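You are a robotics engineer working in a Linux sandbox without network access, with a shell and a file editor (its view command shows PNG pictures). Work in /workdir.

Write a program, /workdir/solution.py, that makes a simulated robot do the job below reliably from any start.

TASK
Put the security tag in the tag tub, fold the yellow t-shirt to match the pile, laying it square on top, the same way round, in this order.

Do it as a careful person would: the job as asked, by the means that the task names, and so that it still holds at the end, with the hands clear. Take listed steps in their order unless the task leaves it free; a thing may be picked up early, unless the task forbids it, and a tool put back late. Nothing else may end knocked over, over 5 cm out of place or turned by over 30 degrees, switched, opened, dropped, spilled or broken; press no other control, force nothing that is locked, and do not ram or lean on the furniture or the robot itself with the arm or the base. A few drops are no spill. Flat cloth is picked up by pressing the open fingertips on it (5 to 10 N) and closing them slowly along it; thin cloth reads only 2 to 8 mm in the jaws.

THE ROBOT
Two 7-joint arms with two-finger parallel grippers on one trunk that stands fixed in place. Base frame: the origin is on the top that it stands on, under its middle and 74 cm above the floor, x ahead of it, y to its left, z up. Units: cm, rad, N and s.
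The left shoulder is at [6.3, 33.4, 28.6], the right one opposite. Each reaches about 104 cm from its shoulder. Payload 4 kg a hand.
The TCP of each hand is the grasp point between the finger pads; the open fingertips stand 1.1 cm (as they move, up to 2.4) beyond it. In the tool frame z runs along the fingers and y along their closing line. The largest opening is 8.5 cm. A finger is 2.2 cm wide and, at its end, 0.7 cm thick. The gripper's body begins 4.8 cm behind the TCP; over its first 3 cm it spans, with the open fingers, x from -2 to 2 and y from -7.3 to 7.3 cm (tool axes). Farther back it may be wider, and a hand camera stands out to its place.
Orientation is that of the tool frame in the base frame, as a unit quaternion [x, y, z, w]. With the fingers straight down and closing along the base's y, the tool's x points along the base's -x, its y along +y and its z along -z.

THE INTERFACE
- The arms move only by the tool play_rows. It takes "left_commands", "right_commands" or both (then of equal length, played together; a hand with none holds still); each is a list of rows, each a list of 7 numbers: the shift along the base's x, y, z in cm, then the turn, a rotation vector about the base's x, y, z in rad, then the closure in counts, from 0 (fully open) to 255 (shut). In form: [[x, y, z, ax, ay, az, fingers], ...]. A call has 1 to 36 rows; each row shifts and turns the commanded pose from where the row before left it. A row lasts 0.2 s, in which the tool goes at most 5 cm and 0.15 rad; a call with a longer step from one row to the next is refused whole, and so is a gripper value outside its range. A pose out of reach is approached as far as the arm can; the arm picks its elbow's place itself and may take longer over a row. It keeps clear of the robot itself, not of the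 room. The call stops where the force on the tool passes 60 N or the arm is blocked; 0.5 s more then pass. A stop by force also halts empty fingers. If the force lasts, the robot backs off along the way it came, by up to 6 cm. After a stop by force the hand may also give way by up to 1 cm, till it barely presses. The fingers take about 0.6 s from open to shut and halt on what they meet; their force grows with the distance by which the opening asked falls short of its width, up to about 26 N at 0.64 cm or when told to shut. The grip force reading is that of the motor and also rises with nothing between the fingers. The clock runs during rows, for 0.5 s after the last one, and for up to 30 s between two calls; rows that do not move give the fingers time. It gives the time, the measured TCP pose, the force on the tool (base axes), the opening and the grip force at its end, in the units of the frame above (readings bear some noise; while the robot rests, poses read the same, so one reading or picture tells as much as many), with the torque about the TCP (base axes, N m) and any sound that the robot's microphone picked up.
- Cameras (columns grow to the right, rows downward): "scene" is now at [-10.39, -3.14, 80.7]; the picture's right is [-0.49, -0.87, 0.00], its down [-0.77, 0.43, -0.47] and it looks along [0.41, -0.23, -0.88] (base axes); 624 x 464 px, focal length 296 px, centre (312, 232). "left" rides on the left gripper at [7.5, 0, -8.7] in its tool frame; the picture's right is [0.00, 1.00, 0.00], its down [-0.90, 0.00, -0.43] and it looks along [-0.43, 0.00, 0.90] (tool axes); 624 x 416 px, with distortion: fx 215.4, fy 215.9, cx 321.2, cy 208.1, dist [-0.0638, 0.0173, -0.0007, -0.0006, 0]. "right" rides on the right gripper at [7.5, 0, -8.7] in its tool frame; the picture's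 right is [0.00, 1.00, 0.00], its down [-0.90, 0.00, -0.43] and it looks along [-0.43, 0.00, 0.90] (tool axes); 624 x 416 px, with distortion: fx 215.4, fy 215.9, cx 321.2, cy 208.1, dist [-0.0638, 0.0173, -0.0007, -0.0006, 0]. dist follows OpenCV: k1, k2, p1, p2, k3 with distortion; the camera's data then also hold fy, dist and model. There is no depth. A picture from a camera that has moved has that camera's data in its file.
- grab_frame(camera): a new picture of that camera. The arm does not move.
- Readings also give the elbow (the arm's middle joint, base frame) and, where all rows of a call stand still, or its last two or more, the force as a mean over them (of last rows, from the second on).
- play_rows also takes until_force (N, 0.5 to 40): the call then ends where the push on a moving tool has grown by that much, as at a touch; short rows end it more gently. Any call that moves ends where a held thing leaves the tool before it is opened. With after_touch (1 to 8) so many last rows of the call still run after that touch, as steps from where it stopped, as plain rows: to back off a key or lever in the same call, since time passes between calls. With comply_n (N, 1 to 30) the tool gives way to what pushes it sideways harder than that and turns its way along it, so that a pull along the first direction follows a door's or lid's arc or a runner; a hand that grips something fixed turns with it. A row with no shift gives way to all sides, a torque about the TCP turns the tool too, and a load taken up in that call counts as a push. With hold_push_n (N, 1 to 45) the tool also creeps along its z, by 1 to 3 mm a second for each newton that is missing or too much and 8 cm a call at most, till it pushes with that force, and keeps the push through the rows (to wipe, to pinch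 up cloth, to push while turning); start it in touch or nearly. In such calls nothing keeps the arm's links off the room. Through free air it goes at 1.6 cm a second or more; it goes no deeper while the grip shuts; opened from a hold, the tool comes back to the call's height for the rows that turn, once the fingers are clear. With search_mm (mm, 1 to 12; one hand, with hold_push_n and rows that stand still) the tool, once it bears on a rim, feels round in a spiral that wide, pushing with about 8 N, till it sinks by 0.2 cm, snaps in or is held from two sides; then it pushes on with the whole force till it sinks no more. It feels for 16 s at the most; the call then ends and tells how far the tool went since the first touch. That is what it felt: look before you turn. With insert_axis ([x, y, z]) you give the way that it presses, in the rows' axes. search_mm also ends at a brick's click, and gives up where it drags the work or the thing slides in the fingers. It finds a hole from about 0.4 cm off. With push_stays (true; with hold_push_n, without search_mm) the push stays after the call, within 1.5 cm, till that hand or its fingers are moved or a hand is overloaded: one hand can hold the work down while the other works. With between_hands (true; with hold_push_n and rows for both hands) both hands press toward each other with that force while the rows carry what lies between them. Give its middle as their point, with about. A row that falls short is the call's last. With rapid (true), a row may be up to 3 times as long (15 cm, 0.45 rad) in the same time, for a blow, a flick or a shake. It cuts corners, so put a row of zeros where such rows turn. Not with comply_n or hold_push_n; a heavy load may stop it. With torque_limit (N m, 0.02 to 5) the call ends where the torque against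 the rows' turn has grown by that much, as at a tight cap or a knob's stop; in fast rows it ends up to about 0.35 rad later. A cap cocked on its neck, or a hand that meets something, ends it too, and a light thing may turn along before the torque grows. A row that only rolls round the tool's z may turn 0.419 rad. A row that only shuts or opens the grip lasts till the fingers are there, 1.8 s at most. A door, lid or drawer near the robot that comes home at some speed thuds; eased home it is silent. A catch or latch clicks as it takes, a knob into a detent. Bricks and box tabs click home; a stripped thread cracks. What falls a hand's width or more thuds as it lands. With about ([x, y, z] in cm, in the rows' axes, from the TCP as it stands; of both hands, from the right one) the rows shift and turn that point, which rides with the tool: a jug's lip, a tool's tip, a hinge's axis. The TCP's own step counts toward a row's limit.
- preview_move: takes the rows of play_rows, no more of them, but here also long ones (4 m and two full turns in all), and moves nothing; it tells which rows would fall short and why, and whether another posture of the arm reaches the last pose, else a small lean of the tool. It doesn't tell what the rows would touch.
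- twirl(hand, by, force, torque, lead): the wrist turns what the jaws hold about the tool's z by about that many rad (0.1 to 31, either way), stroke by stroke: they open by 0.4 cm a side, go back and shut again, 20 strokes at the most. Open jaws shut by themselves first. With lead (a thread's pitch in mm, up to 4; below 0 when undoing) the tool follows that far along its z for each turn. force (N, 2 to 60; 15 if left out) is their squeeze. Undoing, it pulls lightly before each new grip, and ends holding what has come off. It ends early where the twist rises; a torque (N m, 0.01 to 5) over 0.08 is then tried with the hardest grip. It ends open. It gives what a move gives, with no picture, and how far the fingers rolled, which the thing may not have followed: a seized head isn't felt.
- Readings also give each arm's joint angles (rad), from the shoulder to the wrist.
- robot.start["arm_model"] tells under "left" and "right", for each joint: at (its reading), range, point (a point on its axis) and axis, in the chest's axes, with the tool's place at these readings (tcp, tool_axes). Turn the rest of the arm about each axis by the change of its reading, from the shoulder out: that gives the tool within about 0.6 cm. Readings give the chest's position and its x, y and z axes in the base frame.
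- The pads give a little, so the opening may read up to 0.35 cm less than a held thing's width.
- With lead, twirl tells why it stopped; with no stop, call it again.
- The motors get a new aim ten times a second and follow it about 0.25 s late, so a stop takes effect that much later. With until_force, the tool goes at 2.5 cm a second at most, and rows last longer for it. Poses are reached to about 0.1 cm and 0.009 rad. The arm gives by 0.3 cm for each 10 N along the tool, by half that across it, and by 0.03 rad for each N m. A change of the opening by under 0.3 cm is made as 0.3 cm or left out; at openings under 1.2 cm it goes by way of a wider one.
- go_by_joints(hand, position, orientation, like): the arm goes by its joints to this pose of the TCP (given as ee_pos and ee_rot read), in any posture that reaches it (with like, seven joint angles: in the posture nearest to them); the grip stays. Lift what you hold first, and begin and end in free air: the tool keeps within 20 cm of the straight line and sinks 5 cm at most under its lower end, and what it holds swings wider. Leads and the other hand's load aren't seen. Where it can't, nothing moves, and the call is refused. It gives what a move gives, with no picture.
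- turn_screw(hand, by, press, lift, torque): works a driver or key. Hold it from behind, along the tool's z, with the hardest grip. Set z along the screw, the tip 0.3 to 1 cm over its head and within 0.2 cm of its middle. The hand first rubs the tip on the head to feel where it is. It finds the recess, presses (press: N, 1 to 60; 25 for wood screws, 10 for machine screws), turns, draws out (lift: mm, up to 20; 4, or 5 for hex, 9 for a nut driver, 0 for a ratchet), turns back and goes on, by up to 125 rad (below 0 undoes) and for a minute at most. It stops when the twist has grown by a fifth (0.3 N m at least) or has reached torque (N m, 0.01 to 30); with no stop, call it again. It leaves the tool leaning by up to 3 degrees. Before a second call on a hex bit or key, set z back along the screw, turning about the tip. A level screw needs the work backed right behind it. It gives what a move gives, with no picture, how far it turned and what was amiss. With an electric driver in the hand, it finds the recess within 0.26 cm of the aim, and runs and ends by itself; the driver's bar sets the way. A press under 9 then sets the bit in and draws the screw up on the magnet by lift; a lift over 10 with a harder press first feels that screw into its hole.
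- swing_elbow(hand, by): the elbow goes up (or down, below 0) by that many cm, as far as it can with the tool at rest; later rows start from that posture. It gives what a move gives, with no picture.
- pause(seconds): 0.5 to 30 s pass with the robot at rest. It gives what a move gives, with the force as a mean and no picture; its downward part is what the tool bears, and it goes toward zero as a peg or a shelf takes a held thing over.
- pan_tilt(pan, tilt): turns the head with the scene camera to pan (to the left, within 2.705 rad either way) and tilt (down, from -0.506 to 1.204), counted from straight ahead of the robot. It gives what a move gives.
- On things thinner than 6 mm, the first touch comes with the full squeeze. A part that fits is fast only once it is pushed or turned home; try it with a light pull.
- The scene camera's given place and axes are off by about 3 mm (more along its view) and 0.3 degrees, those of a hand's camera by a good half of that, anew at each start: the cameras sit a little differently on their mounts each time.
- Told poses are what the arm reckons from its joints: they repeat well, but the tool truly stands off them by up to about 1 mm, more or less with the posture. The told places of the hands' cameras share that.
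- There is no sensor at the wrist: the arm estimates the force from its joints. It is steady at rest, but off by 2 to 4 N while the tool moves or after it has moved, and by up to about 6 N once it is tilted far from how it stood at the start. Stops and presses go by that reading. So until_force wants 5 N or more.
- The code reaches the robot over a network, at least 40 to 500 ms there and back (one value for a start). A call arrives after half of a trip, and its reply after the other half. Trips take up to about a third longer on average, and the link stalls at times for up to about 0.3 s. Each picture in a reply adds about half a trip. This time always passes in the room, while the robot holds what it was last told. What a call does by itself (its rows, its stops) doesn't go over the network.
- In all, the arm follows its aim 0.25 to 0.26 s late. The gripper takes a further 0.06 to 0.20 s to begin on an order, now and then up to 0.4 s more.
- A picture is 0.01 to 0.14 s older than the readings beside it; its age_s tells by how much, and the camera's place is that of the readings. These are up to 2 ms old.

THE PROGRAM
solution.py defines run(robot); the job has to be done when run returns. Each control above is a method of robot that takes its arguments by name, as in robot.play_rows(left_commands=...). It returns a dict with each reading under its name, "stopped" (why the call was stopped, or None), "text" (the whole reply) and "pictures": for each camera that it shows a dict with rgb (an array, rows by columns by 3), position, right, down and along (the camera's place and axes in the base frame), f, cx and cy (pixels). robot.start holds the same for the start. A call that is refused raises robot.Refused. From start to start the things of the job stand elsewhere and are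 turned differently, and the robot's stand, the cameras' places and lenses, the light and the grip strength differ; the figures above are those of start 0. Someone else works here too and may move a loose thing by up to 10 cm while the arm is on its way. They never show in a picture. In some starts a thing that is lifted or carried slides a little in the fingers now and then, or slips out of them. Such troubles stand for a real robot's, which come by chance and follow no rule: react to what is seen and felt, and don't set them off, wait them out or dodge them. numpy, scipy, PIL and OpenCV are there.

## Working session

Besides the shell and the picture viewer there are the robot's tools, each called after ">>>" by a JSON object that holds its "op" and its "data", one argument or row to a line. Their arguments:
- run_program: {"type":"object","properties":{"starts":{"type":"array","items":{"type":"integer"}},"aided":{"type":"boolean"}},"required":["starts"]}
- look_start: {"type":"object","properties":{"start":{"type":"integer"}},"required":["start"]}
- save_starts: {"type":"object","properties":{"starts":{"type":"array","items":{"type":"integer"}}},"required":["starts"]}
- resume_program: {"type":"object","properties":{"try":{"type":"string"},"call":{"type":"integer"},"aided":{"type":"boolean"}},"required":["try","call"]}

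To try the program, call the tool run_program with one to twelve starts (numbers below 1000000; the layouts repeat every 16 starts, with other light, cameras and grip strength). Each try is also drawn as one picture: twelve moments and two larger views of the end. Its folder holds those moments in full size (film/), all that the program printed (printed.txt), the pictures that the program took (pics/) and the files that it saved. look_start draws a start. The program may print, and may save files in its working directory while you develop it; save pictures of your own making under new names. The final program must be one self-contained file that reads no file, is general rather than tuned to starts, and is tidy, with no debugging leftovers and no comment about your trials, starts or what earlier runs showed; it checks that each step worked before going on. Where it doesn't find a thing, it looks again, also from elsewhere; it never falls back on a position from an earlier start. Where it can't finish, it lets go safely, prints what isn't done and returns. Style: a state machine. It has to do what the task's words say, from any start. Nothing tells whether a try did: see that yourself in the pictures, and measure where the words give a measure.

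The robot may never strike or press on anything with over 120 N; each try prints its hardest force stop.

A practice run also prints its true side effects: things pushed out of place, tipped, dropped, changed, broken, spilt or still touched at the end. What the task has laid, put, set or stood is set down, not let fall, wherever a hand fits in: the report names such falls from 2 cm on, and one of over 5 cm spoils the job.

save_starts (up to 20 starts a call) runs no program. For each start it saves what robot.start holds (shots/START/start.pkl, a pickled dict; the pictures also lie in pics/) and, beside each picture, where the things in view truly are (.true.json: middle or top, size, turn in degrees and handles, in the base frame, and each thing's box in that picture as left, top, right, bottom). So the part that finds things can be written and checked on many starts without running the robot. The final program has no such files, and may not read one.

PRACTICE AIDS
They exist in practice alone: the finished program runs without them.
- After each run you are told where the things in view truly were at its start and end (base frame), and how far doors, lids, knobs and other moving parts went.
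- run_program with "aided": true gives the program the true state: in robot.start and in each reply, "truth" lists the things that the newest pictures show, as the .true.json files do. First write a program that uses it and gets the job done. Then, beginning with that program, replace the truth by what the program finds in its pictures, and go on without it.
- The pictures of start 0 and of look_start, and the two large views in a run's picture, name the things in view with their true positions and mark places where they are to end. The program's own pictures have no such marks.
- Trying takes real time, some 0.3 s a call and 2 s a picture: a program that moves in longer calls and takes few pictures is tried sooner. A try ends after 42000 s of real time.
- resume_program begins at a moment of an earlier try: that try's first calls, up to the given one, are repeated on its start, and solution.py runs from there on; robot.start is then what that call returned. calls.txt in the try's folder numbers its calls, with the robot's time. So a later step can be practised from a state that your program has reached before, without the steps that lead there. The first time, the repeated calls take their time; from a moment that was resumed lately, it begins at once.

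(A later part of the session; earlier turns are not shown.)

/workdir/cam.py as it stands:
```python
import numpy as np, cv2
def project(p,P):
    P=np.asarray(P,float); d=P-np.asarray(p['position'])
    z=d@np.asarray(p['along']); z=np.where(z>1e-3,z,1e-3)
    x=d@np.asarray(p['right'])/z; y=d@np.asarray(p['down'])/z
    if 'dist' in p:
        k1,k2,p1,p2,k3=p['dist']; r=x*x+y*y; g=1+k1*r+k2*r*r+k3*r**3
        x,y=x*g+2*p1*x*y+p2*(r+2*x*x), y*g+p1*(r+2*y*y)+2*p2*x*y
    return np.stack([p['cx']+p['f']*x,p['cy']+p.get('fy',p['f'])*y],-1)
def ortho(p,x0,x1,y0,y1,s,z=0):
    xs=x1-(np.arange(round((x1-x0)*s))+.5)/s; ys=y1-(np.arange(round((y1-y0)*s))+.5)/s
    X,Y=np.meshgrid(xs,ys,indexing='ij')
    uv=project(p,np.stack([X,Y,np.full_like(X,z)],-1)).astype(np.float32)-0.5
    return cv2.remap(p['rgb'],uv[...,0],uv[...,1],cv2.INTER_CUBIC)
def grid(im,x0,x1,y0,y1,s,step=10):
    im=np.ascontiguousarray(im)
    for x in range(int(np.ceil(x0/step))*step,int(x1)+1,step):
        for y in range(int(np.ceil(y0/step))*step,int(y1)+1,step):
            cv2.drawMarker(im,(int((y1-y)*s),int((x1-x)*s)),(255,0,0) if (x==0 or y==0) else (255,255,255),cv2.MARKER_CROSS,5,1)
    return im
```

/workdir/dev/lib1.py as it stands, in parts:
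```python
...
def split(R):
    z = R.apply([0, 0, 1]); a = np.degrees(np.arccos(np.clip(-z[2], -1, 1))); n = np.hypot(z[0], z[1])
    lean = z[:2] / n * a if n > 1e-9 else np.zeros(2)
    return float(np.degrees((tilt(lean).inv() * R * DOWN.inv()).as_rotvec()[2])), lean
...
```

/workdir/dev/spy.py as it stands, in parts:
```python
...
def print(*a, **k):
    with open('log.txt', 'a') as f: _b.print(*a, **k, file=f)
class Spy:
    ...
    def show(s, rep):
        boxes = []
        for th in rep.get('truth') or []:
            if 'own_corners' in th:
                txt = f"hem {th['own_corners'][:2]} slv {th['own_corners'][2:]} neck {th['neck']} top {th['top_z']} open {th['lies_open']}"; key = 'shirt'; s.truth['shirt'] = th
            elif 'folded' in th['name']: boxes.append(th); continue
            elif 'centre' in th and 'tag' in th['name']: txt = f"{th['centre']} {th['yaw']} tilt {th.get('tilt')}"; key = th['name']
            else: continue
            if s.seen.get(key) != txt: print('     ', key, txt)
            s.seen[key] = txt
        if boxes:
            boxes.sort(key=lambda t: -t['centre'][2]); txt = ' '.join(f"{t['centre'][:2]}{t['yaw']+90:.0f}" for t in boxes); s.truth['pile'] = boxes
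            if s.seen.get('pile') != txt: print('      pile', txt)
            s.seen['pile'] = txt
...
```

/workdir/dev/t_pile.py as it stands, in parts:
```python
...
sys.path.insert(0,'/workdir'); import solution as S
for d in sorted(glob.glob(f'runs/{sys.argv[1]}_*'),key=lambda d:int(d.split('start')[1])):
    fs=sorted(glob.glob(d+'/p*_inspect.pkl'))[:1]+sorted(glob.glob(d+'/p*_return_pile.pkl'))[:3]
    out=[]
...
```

>>> {"op": "run_program", "data": {
  "starts": [320,321,325,327,333,335,322,323,324,329,331,334],
  "aided": true
}}

```text
start 320: the program ran to its end; ended at 227 s after 86 calls; force stops 0; side effects: none; picture: runs/019_start320/film.png
truly, at the start (base frame, cm): security tag middle [39.6, -46.8, 1.1], turned 13.0 degrees; tag tub top [27.6, -39.1, 0.4], turned 2.0 degrees; yellow t-shirt middle [16.6, -12.3, 2.8], its own corners (two of the hem, then the upper outer ends) [[12.3, -5.8, 0.2], [20.6, -10.8, 0.1], [9.4, -17.2, 0.1], [11.8, -13.2, 3.6]], the middle of its top edge [12.6, -14.2, 2.9], 22% lying open; tag tub middle [27.6, -39.1, 2.5], turned 2.0 degrees; folded yellow t-shirt middle [26.8, 25.7, 5.2], turned 84.0 degrees
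truly, at the end (base frame, cm): security tag middle [27.3, -38.9, 1.5], turned 0.0 degrees; tag tub top [27.6, -39.1, 0.4], turned 2.0 degrees; yellow t-shirt middle [27.8, 26.8, 7.7], its own corners (two of the hem, then the upper outer ends) [[16.8, 25.5, 6.4], [18.8, 28.0, 6.4], [27.7, 23.7, 6.3], [25.0, 32.1, 8.2]], the middle of its top edge [16.7, 26.9, 7.4], 26% lying open; tag tub middle [27.6, -39.1, 2.5], turned 2.0 degrees; folded yellow t-shirt middle [27.3, 25.8, 5.2], turned 86.0 degrees; folded yellow t-shirt middle [27.0, 26.7, 3.1], turned 87.0 degrees

start 321: the program ran to its end; ended at 296 s after 101 calls; force stops 0; side effects: none; picture: runs/019_start321/film.png
truly, at the start (base frame, cm): security tag middle [22.1, -16.5, 1.1], turned 68.0 degrees; tag tub top [22.4, -28.5, 0.4], turned 173.0 degrees; yellow t-shirt middle [19.4, 19.7, 2.8], its own corners (two of the hem, then the upper outer ends) [[16.0, 26.7, 0.2], [23.6, 20.7, 0.1], [11.6, 15.8, 0.1], [14.5, 19.4, 3.7]], the middle of its top edge [15.2, 18.3, 2.9], 22% lying open; tag tub middle [22.4, -28.5, 2.5], turned 173.0 degrees
truly, at the end (base frame, cm): security tag middle [22.1, -28.6, 1.5], turned 83.0 degrees; tag tub top [22.4, -28.5, 0.4], turned 173.0 degrees; yellow t-shirt middle [11.8, 51.1, 7.7], its own corners (two of the hem, then the upper outer ends) [[1.4, 51.1, 6.4], [5.1, 53.1, 6.4], [11.7, 49.1, 6.3], [9.4, 56.7, 7.5]], the middle of its top edge [0.9, 53.5, 6.4], 26% lying open; folded yellow t-shirt middle [10.6, 51.4, 5.2], turned 75.0 degrees; folded yellow t-shirt middle [10.5, 52.3, 3.1], turned 76.0 degrees; folded yellow t-shirt middle [9.8, 52.0, 1.0], turned 74.0 degrees; tag tub middle [22.4, -28.5, 2.5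], turned 173.0 degrees

start 325: the program ran to its end; ended at 257 s after 100 calls; force stops 0; side effects: none; picture: runs/019_start325/film.png
truly, at the start (base frame, cm): security tag middle [26.2, -15.5, 1.1], turned 156.0 degrees; tag tub top [10.1, -19.1, 0.4], turned 90.0 degrees; yellow t-shirt middle [17.9, 14.1, 2.8], its own corners (two of the hem, then the upper outer ends) [[11.0, 17.6, 0.2], [20.6, 17.5, 0.1], [14.2, 6.3, 0.1], [14.2, 10.9, 3.7]], the middle of its top edge [15.4, 10.4, 2.9], 22% lying open
truly, at the end (base frame, cm): security tag middle [9.6, -19.3, 1.5], turned 45.0 degrees; tag tub top [10.1, -19.1, 0.4], turned 90.0 degrees; yellow t-shirt middle [14.2, 52.4, 7.7], its own corners (two of the hem, then the upper outer ends) [[4.7, 52.5, 6.4], [7.4, 53.2, 6.4], [15.6, 50.2, 6.7], [9.6, 57.3, 8.5]], the middle of its top edge [2.6, 53.5, 6.4], 28% lying open; folded yellow t-shirt middle [13.6, 51.4, 5.2], turned 81.0 degrees; folded yellow t-shirt middle [13.4, 52.7, 3.1], turned 81.0 degrees; folded yellow t-shirt middle [13.0, 52.5, 1.0], turned 80.0 degrees

start 327: the program ran to its end; ended at 232 s after 86 calls; force stops 0; side effects: none; picture: runs/019_start327/film.png
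truly, at the start (base frame, cm): security tag middle [30.9, -24.5, 1.1], turned 162.0 degrees; tag tub top [15.1, -19.1, 0.4], turned 90.0 degrees; yellow t-shirt middle [21.7, 7.5, 2.8], its own corners (two of the hem, then the upper outer ends) [[15.4, 12.0, 0.2], [24.9, 10.4, 0.1], [16.8, 0.3, 0.1], [17.5, 4.9, 3.7]], the middle of its top edge [18.7, 4.3, 2.9], 22% lying open; tag tub middle [15.1, -19.1, 2.5], turned 90.0 degrees
truly, at the end (base frame, cm): security tag middle [15.2, -18.9, 1.5], turned 90.0 degrees; tag tub top [15.1, -19.1, 0.4], turned 90.0 degrees; yellow t-shirt middle [24.1, 63.9, 7.6], its own corners (two of the hem, then the upper outer ends) [[15.0, 59.7, 6.4], [17.7, 61.7, 6.4], [22.9, 61.2, 6.3], [19.7, 67.8, 7.2]], the middle of its top edge [12.3, 62.5, 6.4], 27% lying open; folded yellow t-shirt middle [23.2, 63.6, 5.2], turned 100.0 degrees; folded yellow t-shirt middle [22.5, 63.4, 3.1], turned 101.0 degrees; folded yellow t-shirt middle [22.3, 63.3, 1.0], turned 102.0 degrees

start 333: the program ran to its end; ended at 253 s after 100 calls; force stops 0; side effects: none; picture: runs/019_start333/film.png
truly, at the start (base frame, cm): security tag middle [31.8, -20.4, 1.1], turned -60.0 degrees; tag tub top [10.1, -19.1, 0.4], turned 90.0 degrees; yellow t-shirt middle [19.6, 8.5, 2.8], its own corners (two of the hem, then the upper outer ends) [[12.6, 11.9, 0.2], [22.3, 11.9, 0.1], [15.9, 0.6, 0.1], [15.9, 5.2, 3.6]], the middle of its top edge [17.2, 4.8, 2.9], 22% lying open
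truly, at the end (base frame, cm): security tag middle [9.4, -19.4, 1.5], turned -2.0 degrees; tag tub top [10.1, -19.1, 0.4], turned 90.0 degrees; yellow t-shirt middle [8.0, 59.1, 7.9], its own corners (two of the hem, then the upper outer ends) [[-0.8, 61.2, 6.4], [2.5, 58.6, 6.9], [3.8, 58.0, 6.3], [7.1, 65.2, 8.3]], the middle of its top edge [-2.3, 66.1, 6.3], 26% lying open; folded yellow t-shirt middle [7.2, 59.6, 5.2], turned 57.0 degrees; folded yellow t-shirt middle [7.5, 59.8, 3.1], turned 58.0 degrees; folded yellow t-shirt middle [7.2, 59.4, 1.0], turned 60.0 degrees

start 335: the program ran to its end; ended at 245 s after 100 calls; force stops 0; side effects: none; picture: runs/019_start335/film.png
truly, at the start (base frame, cm): security tag middle [39.4, -14.6, 1.1], turned -66.0 degrees; tag tub top [28.0, -18.5, 0.4], turned -168.0 degrees; yellow t-shirt middle [18.4, 10.8, 2.8], its own corners (two of the hem, then the upper outer ends) [[13.7, 17.0, 0.2], [22.3, 12.6, 0.1], [11.6, 5.5, 0.1], [13.6, 9.6, 3.7]], the middle of its top edge [14.5, 8.6, 2.9], 22% lying open; tag tub middle [28.0, -18.5, 2.5], turned -168.0 degrees
truly, at the end (base frame, cm): security tag middle [27.8, -18.3, 1.5], turned -78.0 degrees; tag tub top [28.0, -18.5, 0.4], turned -168.0 degrees; yellow t-shirt middle [13.9, 59.1, 7.9], its own corners (two of the hem, then the upper outer ends) [[3.3, 59.7, 6.4], [7.8, 59.7, 6.4], [12.4, 57.2, 6.3], [12.7, 64.0, 8.7]], the middle of its top edge [3.6, 63.7, 6.4], 25% lying open; folded yellow t-shirt middle [13.1, 59.0, 5.2], turned 68.0 degrees; folded yellow t-shirt middle [13.2, 59.6, 3.1], turned 69.0 degrees; folded yellow t-shirt middle [12.9, 59.5, 1.0], turned 71.0 degrees

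start 322: the program ran to its end; ended at 242 s after 86 calls; force stops 0; side effects: none; picture: runs/019_start322/film.png
truly, at the start (base frame, cm): security tag middle [2.0, 23.0, 1.1], turned -79.0 degrees; tag tub top [19.3, 26.7, 0.4], turned 119.0 degrees; yellow t-shirt middle [26.5, -10.7, 2.8], its own corners (two of the hem, then the upper outer ends) [[30.4, -17.5, 0.2], [22.5, -12.1, 0.1], [34.0, -6.3, 0.1], [31.5, -10.1, 3.6]], the middle of its top edge [30.6, -9.1, 2.9], 22% lying open; tag tub middle [19.3, 26.7, 2.5], turned 119.0 degrees
truly, at the end (base frame, cm): security tag middle [18.8, 26.3, 1.5], turned -103.0 degrees; tag tub top [19.3, 27.2, 0.4], turned 119.0 degrees; yellow t-shirt middle [25.5, -52.0, 7.8], its own corners (two of the hem, then the upper outer ends) [[35.1, -54.0, 6.4], [33.2, -52.9, 6.4], [27.1, -48.8, 6.3], [26.7, -57.8, 8.0]], the middle of its top edge [35.2, -56.8, 6.6], 25% lying open; folded yellow t-shirt middle [24.9, -51.6, 5.2], turned -109.0 degrees; folded yellow t-shirt middle [25.0, -52.4, 3.1], turned -108.0 degrees; folded yellow t-shirt middle [25.4, -52.3, 1.0], turned -108.0 degrees

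start 323: the program ran to its end; ended at 266 s after 99 calls; force stops 0; side effects: none; picture: runs/019_start323/film.png
truly, at the start (base frame, cm): security tag middle [4.7, 13.1, 1.1], turned -14.0 degrees; tag tub top [17.8, 21.0, 0.4], turned 15.0 degrees; yellow t-shirt middle [17.9, -10.0, 2.8], its own corners (two of the hem, then the upper outer ends) [[22.6, -16.3, 0.2], [14.0, -11.8, 0.1], [24.8, -4.7, 0.1], [22.7, -8.8, 3.7]], the middle of its top edge [21.8, -7.9, 2.9], 22% lying open; tag tub middle [17.8, 21.0, 2.5], turned 15.0 degrees
truly, at the end (base frame, cm): security tag middle [17.8, 21.4, 1.5], turned -120.0 degrees; tag tub top [17.8, 21.1, 0.4], turned 15.0 degrees; yellow t-shirt middle [21.9, -52.2, 7.7], its own corners (two of the hem, then the upper outer ends) [[30.4, -52.6, 6.4], [30.6, -55.0, 6.4], [24.3, -50.7, 6.3], [22.9, -57.4, 7.5]], the middle of its top edge [32.6, -53.4, 6.9], 26% lying open; folded yellow t-shirt middle [21.7, -52.4, 5.2], turned -97.0 degrees; folded yellow t-shirt middle [22.0, -53.5, 3.1], turned -96.0 degrees; folded yellow t-shirt middle [21.8, -53.1, 1.0], turned -96.0 degrees

start 324: the program ran to its end; ended at 279 s after 101 calls; force stops 0; side effects: none; picture: runs/019_start324/film.png
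truly, at the start (base frame, cm): security tag middle [1.0, 10.7, 1.1], turned 146.0 degrees; tag tub top [19.9, 19.1, 0.4], turned -90.0 degrees; yellow t-shirt middle [18.9, -13.2, 2.8], its own corners (two of the hem, then the upper outer ends) [[24.8, -18.2, 0.2], [15.5, -15.8, 0.1], [24.4, -6.4, 0.1], [23.3, -10.9, 3.6]], the middle of its top edge [22.2, -10.2, 2.9], 22% lying open; tag tub middle [19.9, 19.1, 2.5], turned -90.0 degrees
truly, at the end (base frame, cm): security tag middle [19.6, 19.0, 1.5], turned -46.0 degrees; tag tub top [19.6, 19.1, 0.4], turned -90.0 degrees; yellow t-shirt middle [12.9, -59.6, 7.6], its own corners (two of the hem, then the upper outer ends) [[22.1, -59.0, 6.7], [21.4, -59.3, 6.4], [13.7, -56.1, 6.8], [15.6, -64.3, 7.7]], the middle of its top edge [23.8, -60.7, 6.3], 25% lying open; folded yellow t-shirt middle [12.1, -59.0, 5.2], turned -88.0 degrees; folded yellow t-shirt middle [12.9, -59.2, 3.1], turned -88.0 degrees; folded yellow t-shirt middle [12.8, -58.8, 1.0], turned -87.0 degrees

start 329: the program ran to its end; ended at 137 s after 46 calls; force stops 0; side effects: kid tee is still touched; picture: runs/019_start329/film.png
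truly, at the start (base frame, cm): security tag middle [4.2, 21.3, 1.1], turned -131.0 degrees; tag tub top [19.9, 19.1, 0.4], turned -90.0 degrees; yellow t-shirt middle [13.7, -13.4, 2.8], its own corners (two of the hem, then the upper outer ends) [[18.9, -19.2, 0.2], [10.0, -15.5, 0.1], [20.1, -7.5, 0.1], [18.4, -11.7, 3.6]], the middle of its top edge [17.4, -10.9, 2.9], 22% lying open; tag tub middle [19.9, 19.1, 2.5], turned -90.0 degrees
truly, at the end (base frame, cm): security tag middle [20.1, 19.3, 1.5], turned -43.0 degrees; tag tub top [19.9, 19.1, 0.4], turned -90.0 degrees; yellow t-shirt middle [39.6, -8.9, 1.6], its own corners (two of the hem, then the upper outer ends) [[28.2, 6.6, 1.2], [28.9, -22.4, 1.8], [39.5, -26.4, 0.7], [39.2, 12.3, 0.1]], the middle of its top edge [30.0, -9.3, 0.4], 51% lying open; tag tub middle [19.9, 19.1, 2.5], turned -90.0 degrees; folded yellow t-shirt middle [24.2, -60.9, 5.2], turned -72.0 degrees; folded yellow t-shirt middle [25.2, -60.5, 1.0], turned -74.0 degrees; folded yellow t-shirt middle [24.9, -61.5, 3.1], turned -71.0 degrees

start 331: the program ran to its end; ended at 268 s after 100 calls; force stops 0; side effects: none; picture: runs/019_start331/film.png
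truly, at the start (base frame, cm): security tag middle [3.1, 19.9, 1.1], turned -150.0 degrees; tag tub top [19.9, 19.1, 0.4], turned -90.0 degrees; yellow t-shirt middle [21.3, -10.3, 2.8], its own corners (two of the hem, then the upper outer ends) [[27.8, -14.5, 0.2], [18.3, -13.3, 0.1], [26.0, -2.9, 0.1], [25.4, -7.5, 3.7]], the middle of its top edge [24.2, -6.9, 2.9], 22% lying open; tag tub middle [19.9, 19.1, 2.5], turned -90.0 degrees
truly, at the end (base frame, cm): security tag middle [19.5, 19.2, 1.5], turned -46.0 degrees; tag tub top [19.9, 19.1, 0.4], turned -90.0 degrees; yellow t-shirt middle [9.7, -51.2, 7.8], its own corners (two of the hem, then the upper outer ends) [[19.8, -50.2, 7.3], [19.3, -52.8, 6.6], [12.6, -49.1, 6.3], [10.1, -55.2, 7.5]], the middle of its top edge [20.2, -52.6, 7.4], 25% lying open; folded yellow t-shirt middle [8.8, -50.8, 5.2], turned -94.0 degrees; folded yellow t-shirt middle [9.2, -51.6, 3.1], turned -93.0 degrees; folded yellow t-shirt middle [8.9, -51.1, 1.0], turned -94.0 degrees

start 334: the program ran to its end; ended at 175 s after 63 calls; force stops 0; side effects: kid pile was pushed out of place; kid tee is still touched; picture: runs/019_start334/film.png
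truly, at the start (base frame, cm): security tag middle [12.3, 15.7, 1.1], turned 179.0 degrees; tag tub top [24.9, 24.1, 0.4], turned -90.0 degrees; yellow t-shirt middle [19.3, -6.1, 2.8], its own corners (two of the hem, then the upper outer ends) [[24.4, -12.0, 0.2], [15.6, -8.1, 0.1], [25.8, -0.3, 0.1], [24.1, -4.5, 3.6]], the middle of its top edge [23.1, -3.7, 2.9], 22% lying open; tag tub middle [24.9, 24.1, 2.5], turned -90.0 degrees
truly, at the end (base frame, cm): security tag middle [25.0, 24.2, 1.5], turned -91.0 degrees; tag tub top [24.9, 24.1, 0.4], turned -90.0 degrees; yellow t-shirt middle [26.4, -34.0, 29.0], its own corners (two of the hem, then the upper outer ends) [[36.4, -31.1, 33.7], [33.8, -28.6, 17.0], [28.5, -36.2, 9.6], [27.5, -31.1, 26.5]], the middle of its top edge [37.1, -31.8, 32.2], 11% lying open; folded yellow t-shirt middle [27.0, -38.7, 5.2], turned -75.0 degrees; folded yellow t-shirt middle [27.6, -39.0, 3.1], turned -74.0 degrees; folded yellow t-shirt middle [28.0, -38.4, 1.0], turned -76.0 degrees
```

```bash
cd /workdir; python stage.py 019 inspect:0 4 420 19 8.5; for s in 329 334; do echo "--- $s"; tail -7 runs/019_start$s/log.txt | cut -c1-260; done; grep -h "^halved" runs/019_start*/log.txt | tr '\n' ';'
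```

```text
--- 329
== lay_halved
#45 t=136.9 real=65   l [45.7,4.6,8.3] 90 [0,0] F1 w0.29 q[0.2,0.8,-0.7,1.6,0.5,1.0,0.5] n12 ERR20.0 r [45.5,-24.7,8.1] 270 [0,0] F1 w0.0 q[0.1,0.5,-0.1,1.9,0.1,0.7,1.3] n12 ERR20.2
      TEXT stopped in row 4 (right hand): the held thing left the tool; the commanded pose is now the measured one left joints allow a turn about the tool's z of: [2.967, -4.887] | right joints allow a turn about the tool's z of: [5.585, -2.793] | stopped in r
      shirt hem [[28.2, 6.6, 1.2], [28.9, -22.4, 1.8]] slv [[39.5, -26.4, 0.7], [39.2, 12.3, 0.1]] neck [30.0, -9.3, 0.4] top 9.3 open 0.51
lay_halved: stopped in row 4 (right hand): the held thing left the tool; the commanded pose is now the measured one
#46 t=None real=10 grab_frame scene
STOPPED
--- 334
      pile [27.0, -38.7]15 [27.6, -39.0]16 [28.0, -38.4]14
== lay_on_pile
#62 REFUSED play_rows the controller broke the call off; the robot may have moved
lay_on_pile: the controller broke the call off; the robot may have moved
#63 t=None real=28 grab_frame scene
      shirt hem [[36.5, -31.1, 33.7], [34.0, -29.0, 16.9]] slv [[28.6, -36.9, 9.7], [27.5, -31.1, 26.6]] neck [37.1, -31.9, 32.2] top 41.1 open 0.11
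STOPPED
halved: length 22.0 middle 0.1 tail 0.8;halved: length 21.8 middle 1.1 tail 2.2;halved: length 22.0 middle -0.7 tail 1.6;halved: length 21.2 middle -0.5 tail 2.2;halved: length 21.8 middle 0.5 tail 1.8;halved: length 23.8 middle 0.4 tail 2.6;halved: length 22.4 middle -0.6 tail 2.6;halved: length 21.4 middle 0.5 tail 0.8;halved: length 24.2 middle 0.0 tail 4.4;halved: length 21.6 middle 0.1 tail 1.0;halved: length 22.2 middle -0.3 tail 1.6;
```

View /workdir/v/m.png

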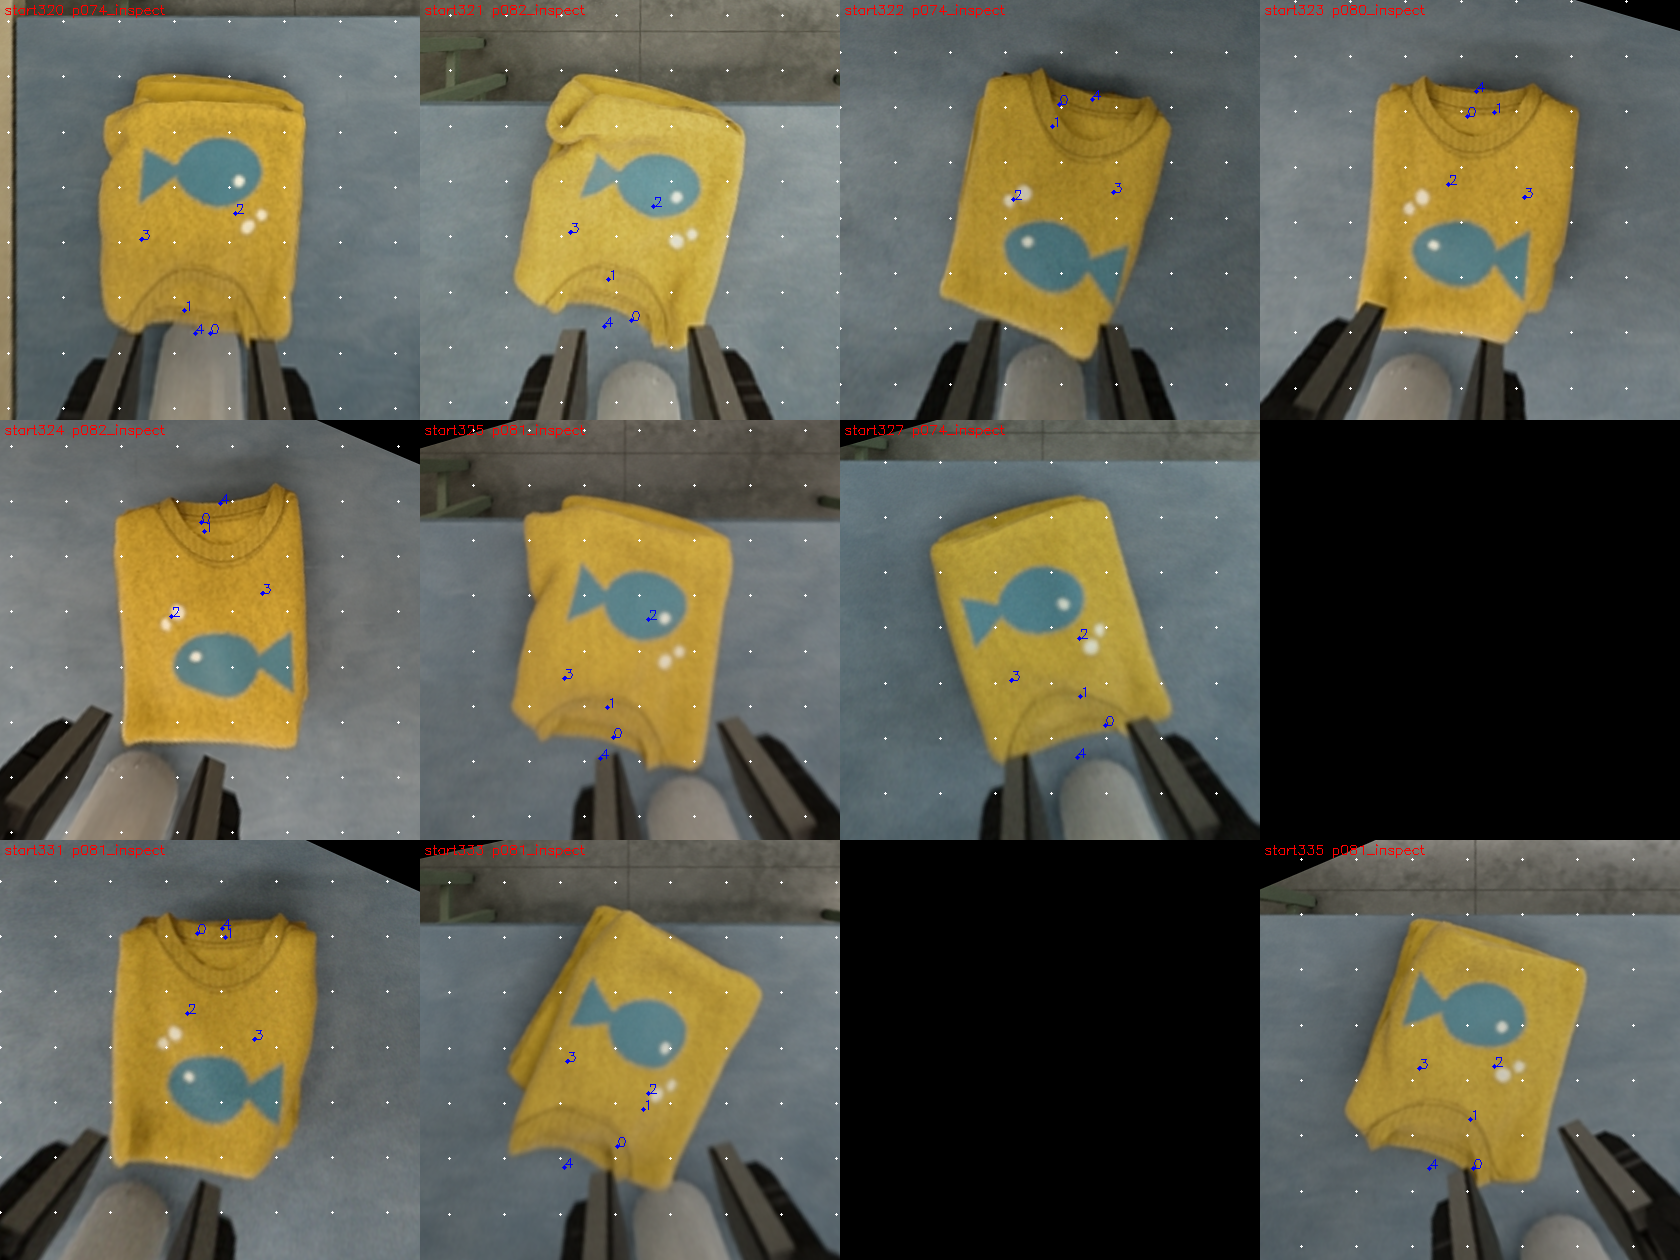

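```bash
cd /workdir; cat > meas.py <<'E'
# usage: meas.py run : the fold in the top box's frame (along: + toward the collar; across: + toward the outer side)
import sys,glob,pickle,numpy as np,re
def unit(a): return np.array([np.cos(np.radians(a)),np.sin(np.radians(a))])
for d in sorted(glob.glob(f'runs/{sys.argv[1]}_*'),key=lambda d:int(d.split('start')[1])):
    fs=sorted(glob.glob(d+'/p*_inspect.pkl'))
    L=open(d+'/log.txt').read(); hv=re.findall(r'halved: (.*)',L); op=re.findall(r"SIDE_OPENING': ([\d.]+)",L)
    if not fs: print(d[14:],'--'); continue
    p=pickle.load(open(fs[-2] if len(fs)>1 else fs[0],'rb'))
    if not p.get('truth'): print(d[14:],'no truth'); continue
    B=sorted([t for t in p['truth'] if 'folded' in t['name']],key=lambda t:-t['centre'][2])[0]; T=[t for t in p['truth'] if 'own_corners' in t][0]
    u=unit(B['yaw']+90); c=np.array(B['centre'][:2]); v=np.array([-u[1],u[0]]); v*=np.sign(v[1]*c[1])
    f=lambda P:(np.array(P)[...,:2]-c)@np.array([u,v]).T
    C=f(T['corners']); e=f(p['pile'][0]); n=f(T['neck'])
    key=lambda a,b: C[np.argmax(C@(a,b))]
    print(d[14:],'A' if u[0]<0 else 'B','co',*key(1,1).round(1),'ci',*key(1,-1).round(1),'wo',*key(-1,1).round(1),'wi',*key(-1,-1).round(1),'| neck',*n.round(1),'mid',*f(T['centre']).round(1),'top',T['top_z'],'est',*e.round(1),f"{(p['pile'][1]-B['yaw']-90+180)%360-180:.0f}",'|',re.sub('[a-z]+ ','',hv[-1]) if hv else '',*op)
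E
python meas.py 019; echo; grep -n -A12 "== take_side" runs/019_start334/log.txt | cut -c1-250; tail -3 runs/019_start334/calls.txt | cut -c1-300; grep -B8 "== lay_halved" runs/019_start329/log.txt | cut -c1-230
```

```text
320 A co 11.0 8.0 ci 10.1 -8.0 wo -8.1 10.3 wi -10.7 -6.3 | neck 10.6 0.3 mid -0.5 1.1 top 10.8 est -0.6 0.4 2 | 22.0 0.1 0.8
321 A co 8.2 8.9 ci 9.3 -8.9 wo -10.6 8.4 wi -10.2 -7.7 | neck 9.9 -0.5 mid -1.2 0.0 top 12.3 est -0.8 0.0 2 | 21.8 1.1 2.2 6.5
322 B co 10.1 9.3 ci 10.9 -8.2 wo -10.1 5.8 wi -8.7 -8.0 | neck 11.4 1.5 mid 0.7 0.2 top 10.7 est 0.9 0.0 1 | 22.0 -0.7 1.6
323 B co 10.4 9.5 ci 11.1 -8.5 wo -9.6 4.8 wi -9.4 -8.3 | neck 10.9 -0.4 mid 0.1 -0.3 top 11.2 est 0.2 0.1 1 | 21.2 -0.5 2.2 6.5
324 B co 12.1 9.1 ci 11.7 -7.0 wo -10.0 7.5 wi -8.9 -7.1 | neck 11.6 2.1 mid 0.8 0.6 top 10.1 est 0.2 0.4 -1 | 21.8 0.5 1.8
325 A co 10.3 9.2 ci 10.0 -9.2 wo -8.3 12.0 wi -10.7 -5.6 | neck 11.1 0.2 mid -0.4 1.1 top 10.4 est -0.8 0.5 2 | 23.8 0.4 2.6
327 A co 10.7 8.4 ci 9.1 -8.9 wo -11.3 7.7 wi -10.8 -7.3 | neck 10.9 0.7 mid -1.1 0.2 top 11.0 est -0.9 0.2 2 | 22.4 -0.6 2.6 6.5
329 --
331 B co 11.4 9.6 ci 11.9 -6.7 wo -9.0 6.0 wi -8.9 -7.0 | neck 11.5 0.9 mid 0.9 0.4 top 10.9 est 0.5 0.3 -1 | 21.4 0.5 0.8
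333 A co 13.7 5.3 ci 9.5 -9.4 wo -10.7 7.7 wi -11.4 -6.6 | neck 11.6 0.1 mid -0.8 0.1 top 11.4 est -0.6 0.3 2 | 24.2 0.0 4.4
334 --
335 A co 9.4 9.6 ci 9.6 -8.6 wo -10.9 6.4 wi -10.9 -6.8 | neck 10.7 0.7 mid -0.6 0.3 top 12.3 est -0.7 0.6 2 | 22.2 -0.3 1.6 6.5

103:== take_side
104-#58 t=None real=4 grab_frame scene
105-halved: length 21.6 middle 0.1 tail 1.0
106-#59 t=161.0 real=19   r [27.5,4.4,15.0] 180 [10,0] F2 w6.55 q[1.7,0.5,0.8,1.9,-0.3,0.9,-0.8] n16
107-      pile [27.0, -38.7]15
108-#60 t=165.1 real=17   l [42.6,4.5,15.2] 180 [-3,0] F3 w6.53 q[0.9,0.5,0.4,1.6,-0.3,1.1,-0.4] n13
109-#61 t=168.5 real=240   l [42.6,4.4,0.5] 180 [-3,0] F1 w0.72 q[0.8,0.8,0.3,1.8,-0.4,0.7,-0.3] n13 r [27.5,4.6,0.6] 180 [10,0] F7 w0.77 q[1.6,0.7,0.6,2.0,-0.5,0.5,-0.7] n13
110-      shirt hem [[45.3, 8.5, 0.2], [41.8, -15.2, 0.7]] slv [[34.3, -21.7, 0.9], [39.5, 8.6, 3.5]] neck [45.8, -2.5, 0.4] top 3.8 open 0.42
111-      pile [27.0, -38.7]15 [27.6, -39.0]16 [28.0, -38.4]14
112-== lay_on_pile
113-#62 REFUSED play_rows the controller broke the call off; the robot may have moved
114-lay_on_pile: the controller broke the call off; the robot may have moved
115-#63 t=None real=28 grab_frame scene
60 165.1 s play_rows
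61 168.5 s play_rows
62 175.1 s grab_frame
#40 t=122.1 real=85   l [29.1,3.4,11.2] 90 [0,0] F1 w2.88 q[0.3,0.5,-0.8,2.0,0.5,0.8,0.2] n7 r [29.0,-23.6,11.1] 270 [-2,0] F2 w2.88 q[0.2,0.2,-0.2,2.3,0.1,0.7,1.1] n7
      shirt hem [[26.7, 4.5, 1.8], [26.0, -24.2, 1.8]] slv [[36.7, -27.3, 1.2], [36.1, 9.3, 0.3]] neck [27.8, -11.2, 0.4] top 4.4 open 0.52
#41 t=127.0 real=14   l [40.2,57.9,28.1] 195 [0,0] F1 w2.88 q[-0.8,0.3,-0.2,1.5,0.1,1.3,0.3] n20 r [40.1,-58.1,28.0] 165 [0,0] F1 w2.88 q[-0.3,0.3,0.4,1.5,-0.1,1.3,0.5] n20
== take_waist
#42 t=None real=2 grab_frame scene
#43 t=132.1 real=14   l [47.6,3.5,15.1] 90 [0,0] F1 w4.61 q[0.2,0.7,-0.7,1.5,0.5,1.2,0.6] n16 r [47.1,-25.6,15.0] 270 [0,0] F2 w4.43 q[0.1,0.4,-0.2,1.8,0.1,0.9,1.3] n16
#44 t=135.5 real=109   l [47.7,3.4,0.4] 90 [0,0] F6 w0.29 q[0.3,0.9,-0.6,1.6,0.6,0.8,0.5] n13 r [47.2,-25.6,0.4] 270 [0,0] F7 w0.79 q[0.1,0.7,-0.1,1.9,0.1,0.5,1.3] n13
      shirt hem [[28.2, 4.9, 1.4], [27.6, -24.2, 1.8]] slv [[38.1, -27.6, 0.9], [38.1, 10.4, 0.4]] neck [29.2, -11.1, 0.4] top 4.1 open 0.53
== lay_halved
```

```bash
cd /workdir; python stage.py 019 take_waist:0,take_side:0 6 300 26 0.8
```

```text
(no output)
```

View /workdir/v/m.png

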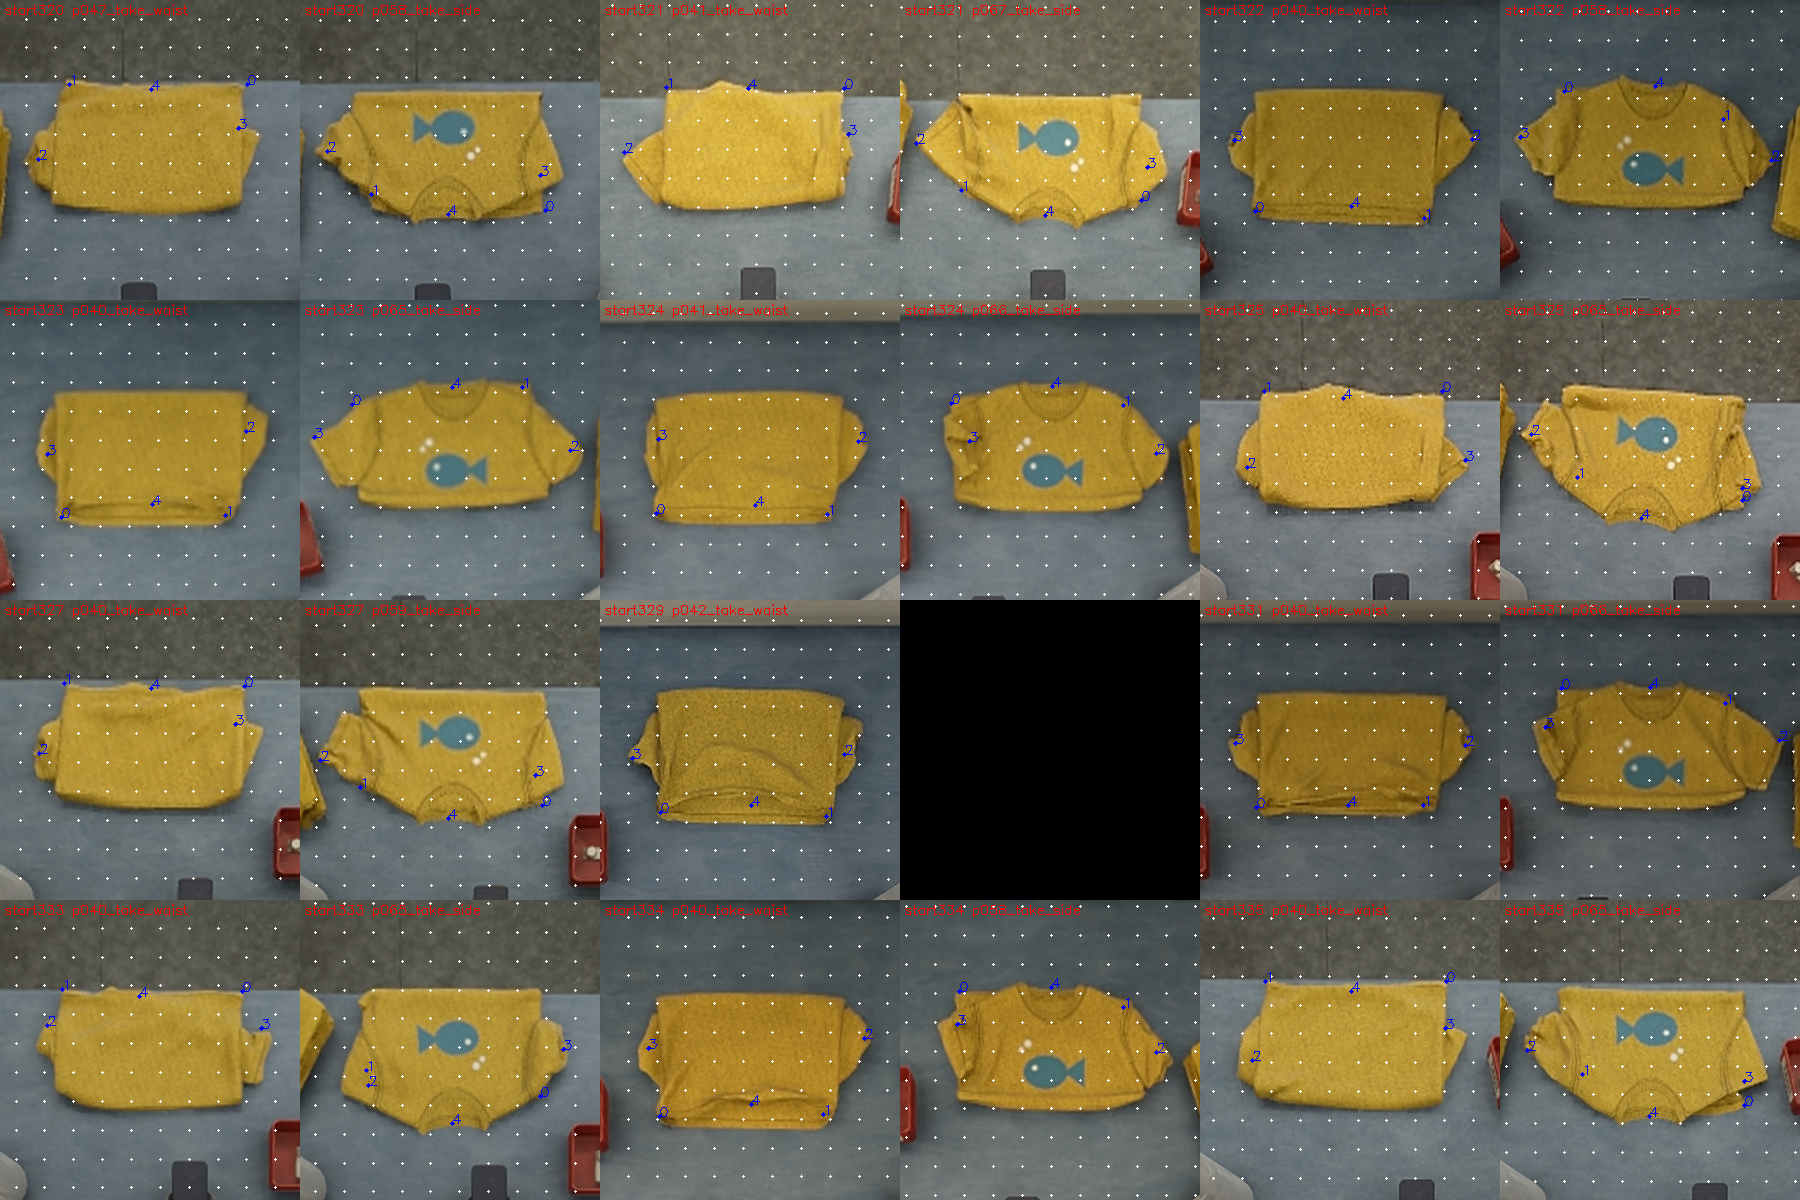

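```bash
cd /workdir; ls runs/019_start323/film | tr '\n' ' '; python hangv.py 019 lay_on_pile:0,lay_on_pile:1,lay_on_pile:2,inspect:1 8 235 22 320 321 325 333 322 323 324 331
```

```text
00_0s.png 01_21s.png 02_43s.png 03_56s.png 04_81s.png 05_95s.png 06_115s.png 07_135s.png 08_169s.png 09_207s.png 10_227s.png 11_266s.png 
```

View /workdir/v/m.png

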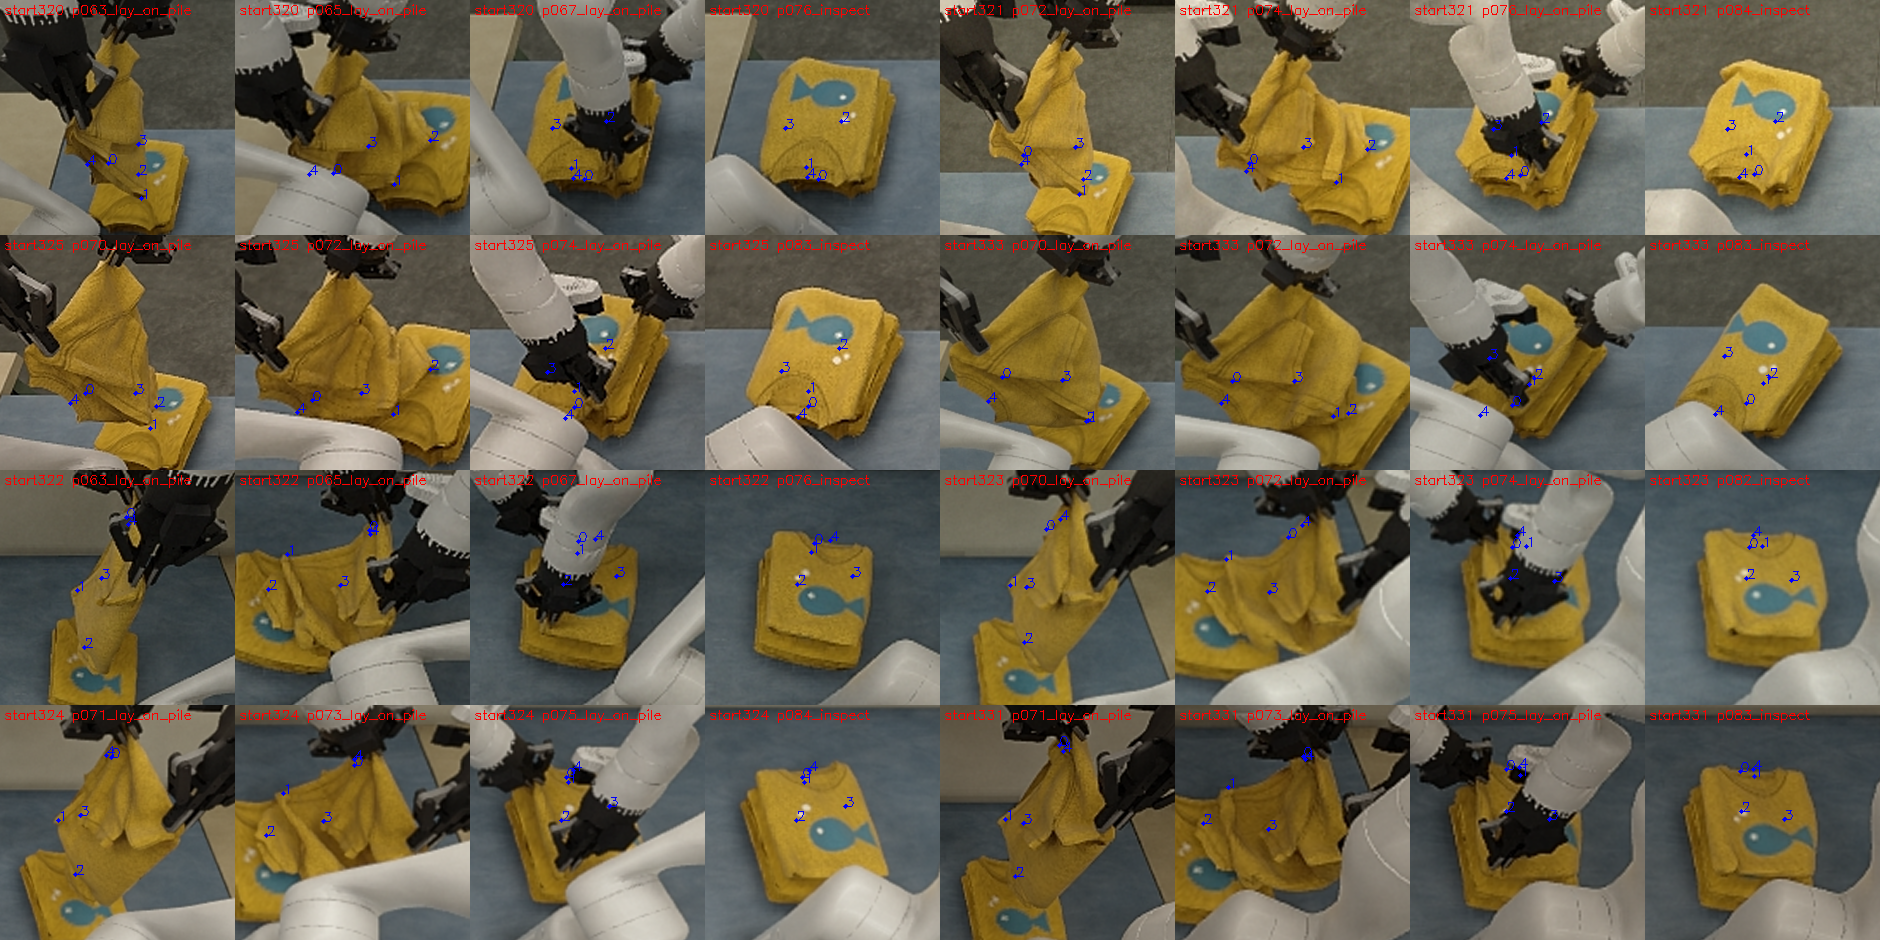

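```bash
cd /workdir; cat > chest.py <<'E'
import sys,glob,re,numpy as np,pickle
for run in sys.argv[1:]:
  for d in sorted(glob.glob(f'runs/{run}_*'),key=lambda d:int(d.split('start')[1])):
    L=open(d+'/log.txt').read()
    hv=re.findall(r'halved: length ([\d.]+)',L)
    if not hv or '== lay_flat' not in L: continue
    seg=L.split('== lay_flat')[1].split('== take_waist')[0]
    P=[(float(a),float(c)) for a,b,c in re.findall(r' l \[([-\d.]+),([-\d.]+),([-\d.]+)\]',seg)]
    if 'grab_frame' not in seg: continue
    mid=[p for p in P if 16<p[1]<18][0]; low=[p for p in P if p[1]<3][0]
    p=pickle.load(open(sorted(glob.glob(d+'/p*_take_side.pkl'))[0],'rb')); T=[t for t in p['truth'] if 'own_corners' in t][0]
    way=np.sign(T['neck'][0]-T['centre'][0]); C=np.array(T['corners'])[:,0]*way; fold=np.sort(C)[:2].mean()
    w=re.findall(r' [lr] \[[^w]*w([\d.]+)',L.split('== take_waist')[1].split('== lay_halved')[0])[-2:]
    print(d[5:],'B' if way>0 else 'A',f"back {abs(low[0]-mid[0]):.1f} chest {hv[0]} neck {T['neck'][0]*way-fold:.1f} hem",np.round(np.array(T['own_corners'])[:2,0]*way-fold,1),w)
E
python chest.py 017 019 | sort -k2,2 -k4,4n
```

```text
017_start1 A back 18.0 chest 24.2 neck 22.5 hem [15.2 14.2] ['0.72', '0.55']
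017_start13 A back 18.3 chest 24.6 neck 23.2 hem [15.2 14.7] ['0.43', '0.35']
017_start5 A back 18.6 chest 23.4 neck 22.3 hem [13.1 12.7] ['0.76', '0.68']
017_start7 A back 18.7 chest 23.8 neck 22.7 hem [15.6 15.2] ['0.44', '0.44']
017_start0 A back 18.9 chest 24.0 neck 22.8 hem [17.  16.6] ['0.49', '0.59']
017_start12 A back 20.4 chest 23.6 neck 21.5 hem [16.4 13.6] ['0.35', '0.47']
017_start15 A back 20.4 chest 24.2 neck 22.5 hem [15.6 14.4] ['0.75', '0.75']
019_start327 A back 22.0 chest 22.4 neck 20.0 hem [17.7 14.6] ['0.57', '0.36']
019_start333 A back 22.4 chest 24.2 neck 21.8 hem [17.  12.6] ['0.44', '0.59']
019_start320 A back 22.7 chest 22.0 neck 18.2 hem [17.5 14.7] ['0.41', '0.41']
019_start335 A back 23.0 chest 22.2 neck 20.8 hem [18.8 13.4] ['0.59', '0.59']
019_start325 A back 23.6 chest 23.8 neck 20.5 hem [17.5 13.4] ['0.71', '0.64']
019_start321 A back 23.7 chest 21.8 neck 19.5 hem [17.  15.3] ['0.25', '0.39']
019_start323 B back 22.3 chest 21.2 neck 15.9 hem [13.  15.9] ['0.6', '0.32']
019_start331 B back 22.5 chest 21.4 neck 18.6 hem [18.4 15.8] ['0.39', '0.39']
019_start324 B back 22.9 chest 21.8 neck 18.0 hem [15.  14.8] ['0.36', '0.33']
019_start322 B back 23.2 chest 22.0 neck 20.1 hem [19.2 14.4] ['0.31', '0.67']
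019_start334 B back 24.1 chest 21.6 neck 17.6 hem [16.7 14. ] ['0.65', '0.53']
```

```bash
cd /workdir; python - <<'E'
import glob,re,collections,numpy as np
D=collections.defaultdict(list)
for d in glob.glob('runs/019_*')+glob.glob('runs/017_*'):
    st='';k=0
    for l in open(d+'/log.txt'):
        if l.startswith('== '): st=l[3:-1];k=0
        m=re.match(r'#\d+ t=\S+ real=(\d+)',l)
        if m and 'grab' not in l: D[st,k].append(int(m[1])); k+=1
for k,v in sorted(D.items(),key=lambda kv:-max(kv[1]))[:14]: print(k,len(v),int(np.median(v)),sorted(v)[-4:])
E
grep -h -B2 -A2 "broke the call" runs/01[4-7]*/log.txt | cut -c1-200 | head -20; ls -l --time-style=full-iso runs/019_start334/p0[56]* | cut -c24-; cat runs/019_start334/printed.txt | tail -5 | cut -c1-300
```

```text
('lay_on_pile', 0) 22 273 [489, 506, 513, 548]
('lay_halved', 1) 23 164 [365, 365, 403, 475]
('take_side', 2) 23 129 [305, 316, 327, 386]
('lay_on_pile', 1) 22 189 [222, 261, 264, 281]
('lay_on_pile', 2) 22 198 [227, 245, 248, 269]
('lay_flat', 1) 24 206 [228, 245, 246, 254]
('return_pile', 9) 8 113 [116, 165, 240, 254]
('spread', 0) 24 197 [224, 231, 233, 234]
('take_other_sleeve', 2) 24 175 [205, 213, 216, 222]
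('take_sleeve', 1) 24 84 [102, 110, 129, 221]
('spread', 1) 24 179 [204, 208, 211, 217]
('lay_flat', 0) 24 174 [194, 198, 206, 210]
('take_other_sleeve', 0) 24 153 [178, 187, 189, 202]
('lay_flat', 2) 24 136 [158, 166, 181, 199]
t 780733 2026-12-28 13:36:43.953190892 +0000 runs/019_start334/p056_fetch_pile.pkl
t 870481 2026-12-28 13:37:00.021782945 +0000 runs/019_start334/p058_take_side.pkl
t 870481 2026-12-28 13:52:04.838105350 +0000 runs/019_start334/p063_lay_on_pile.pkl
```

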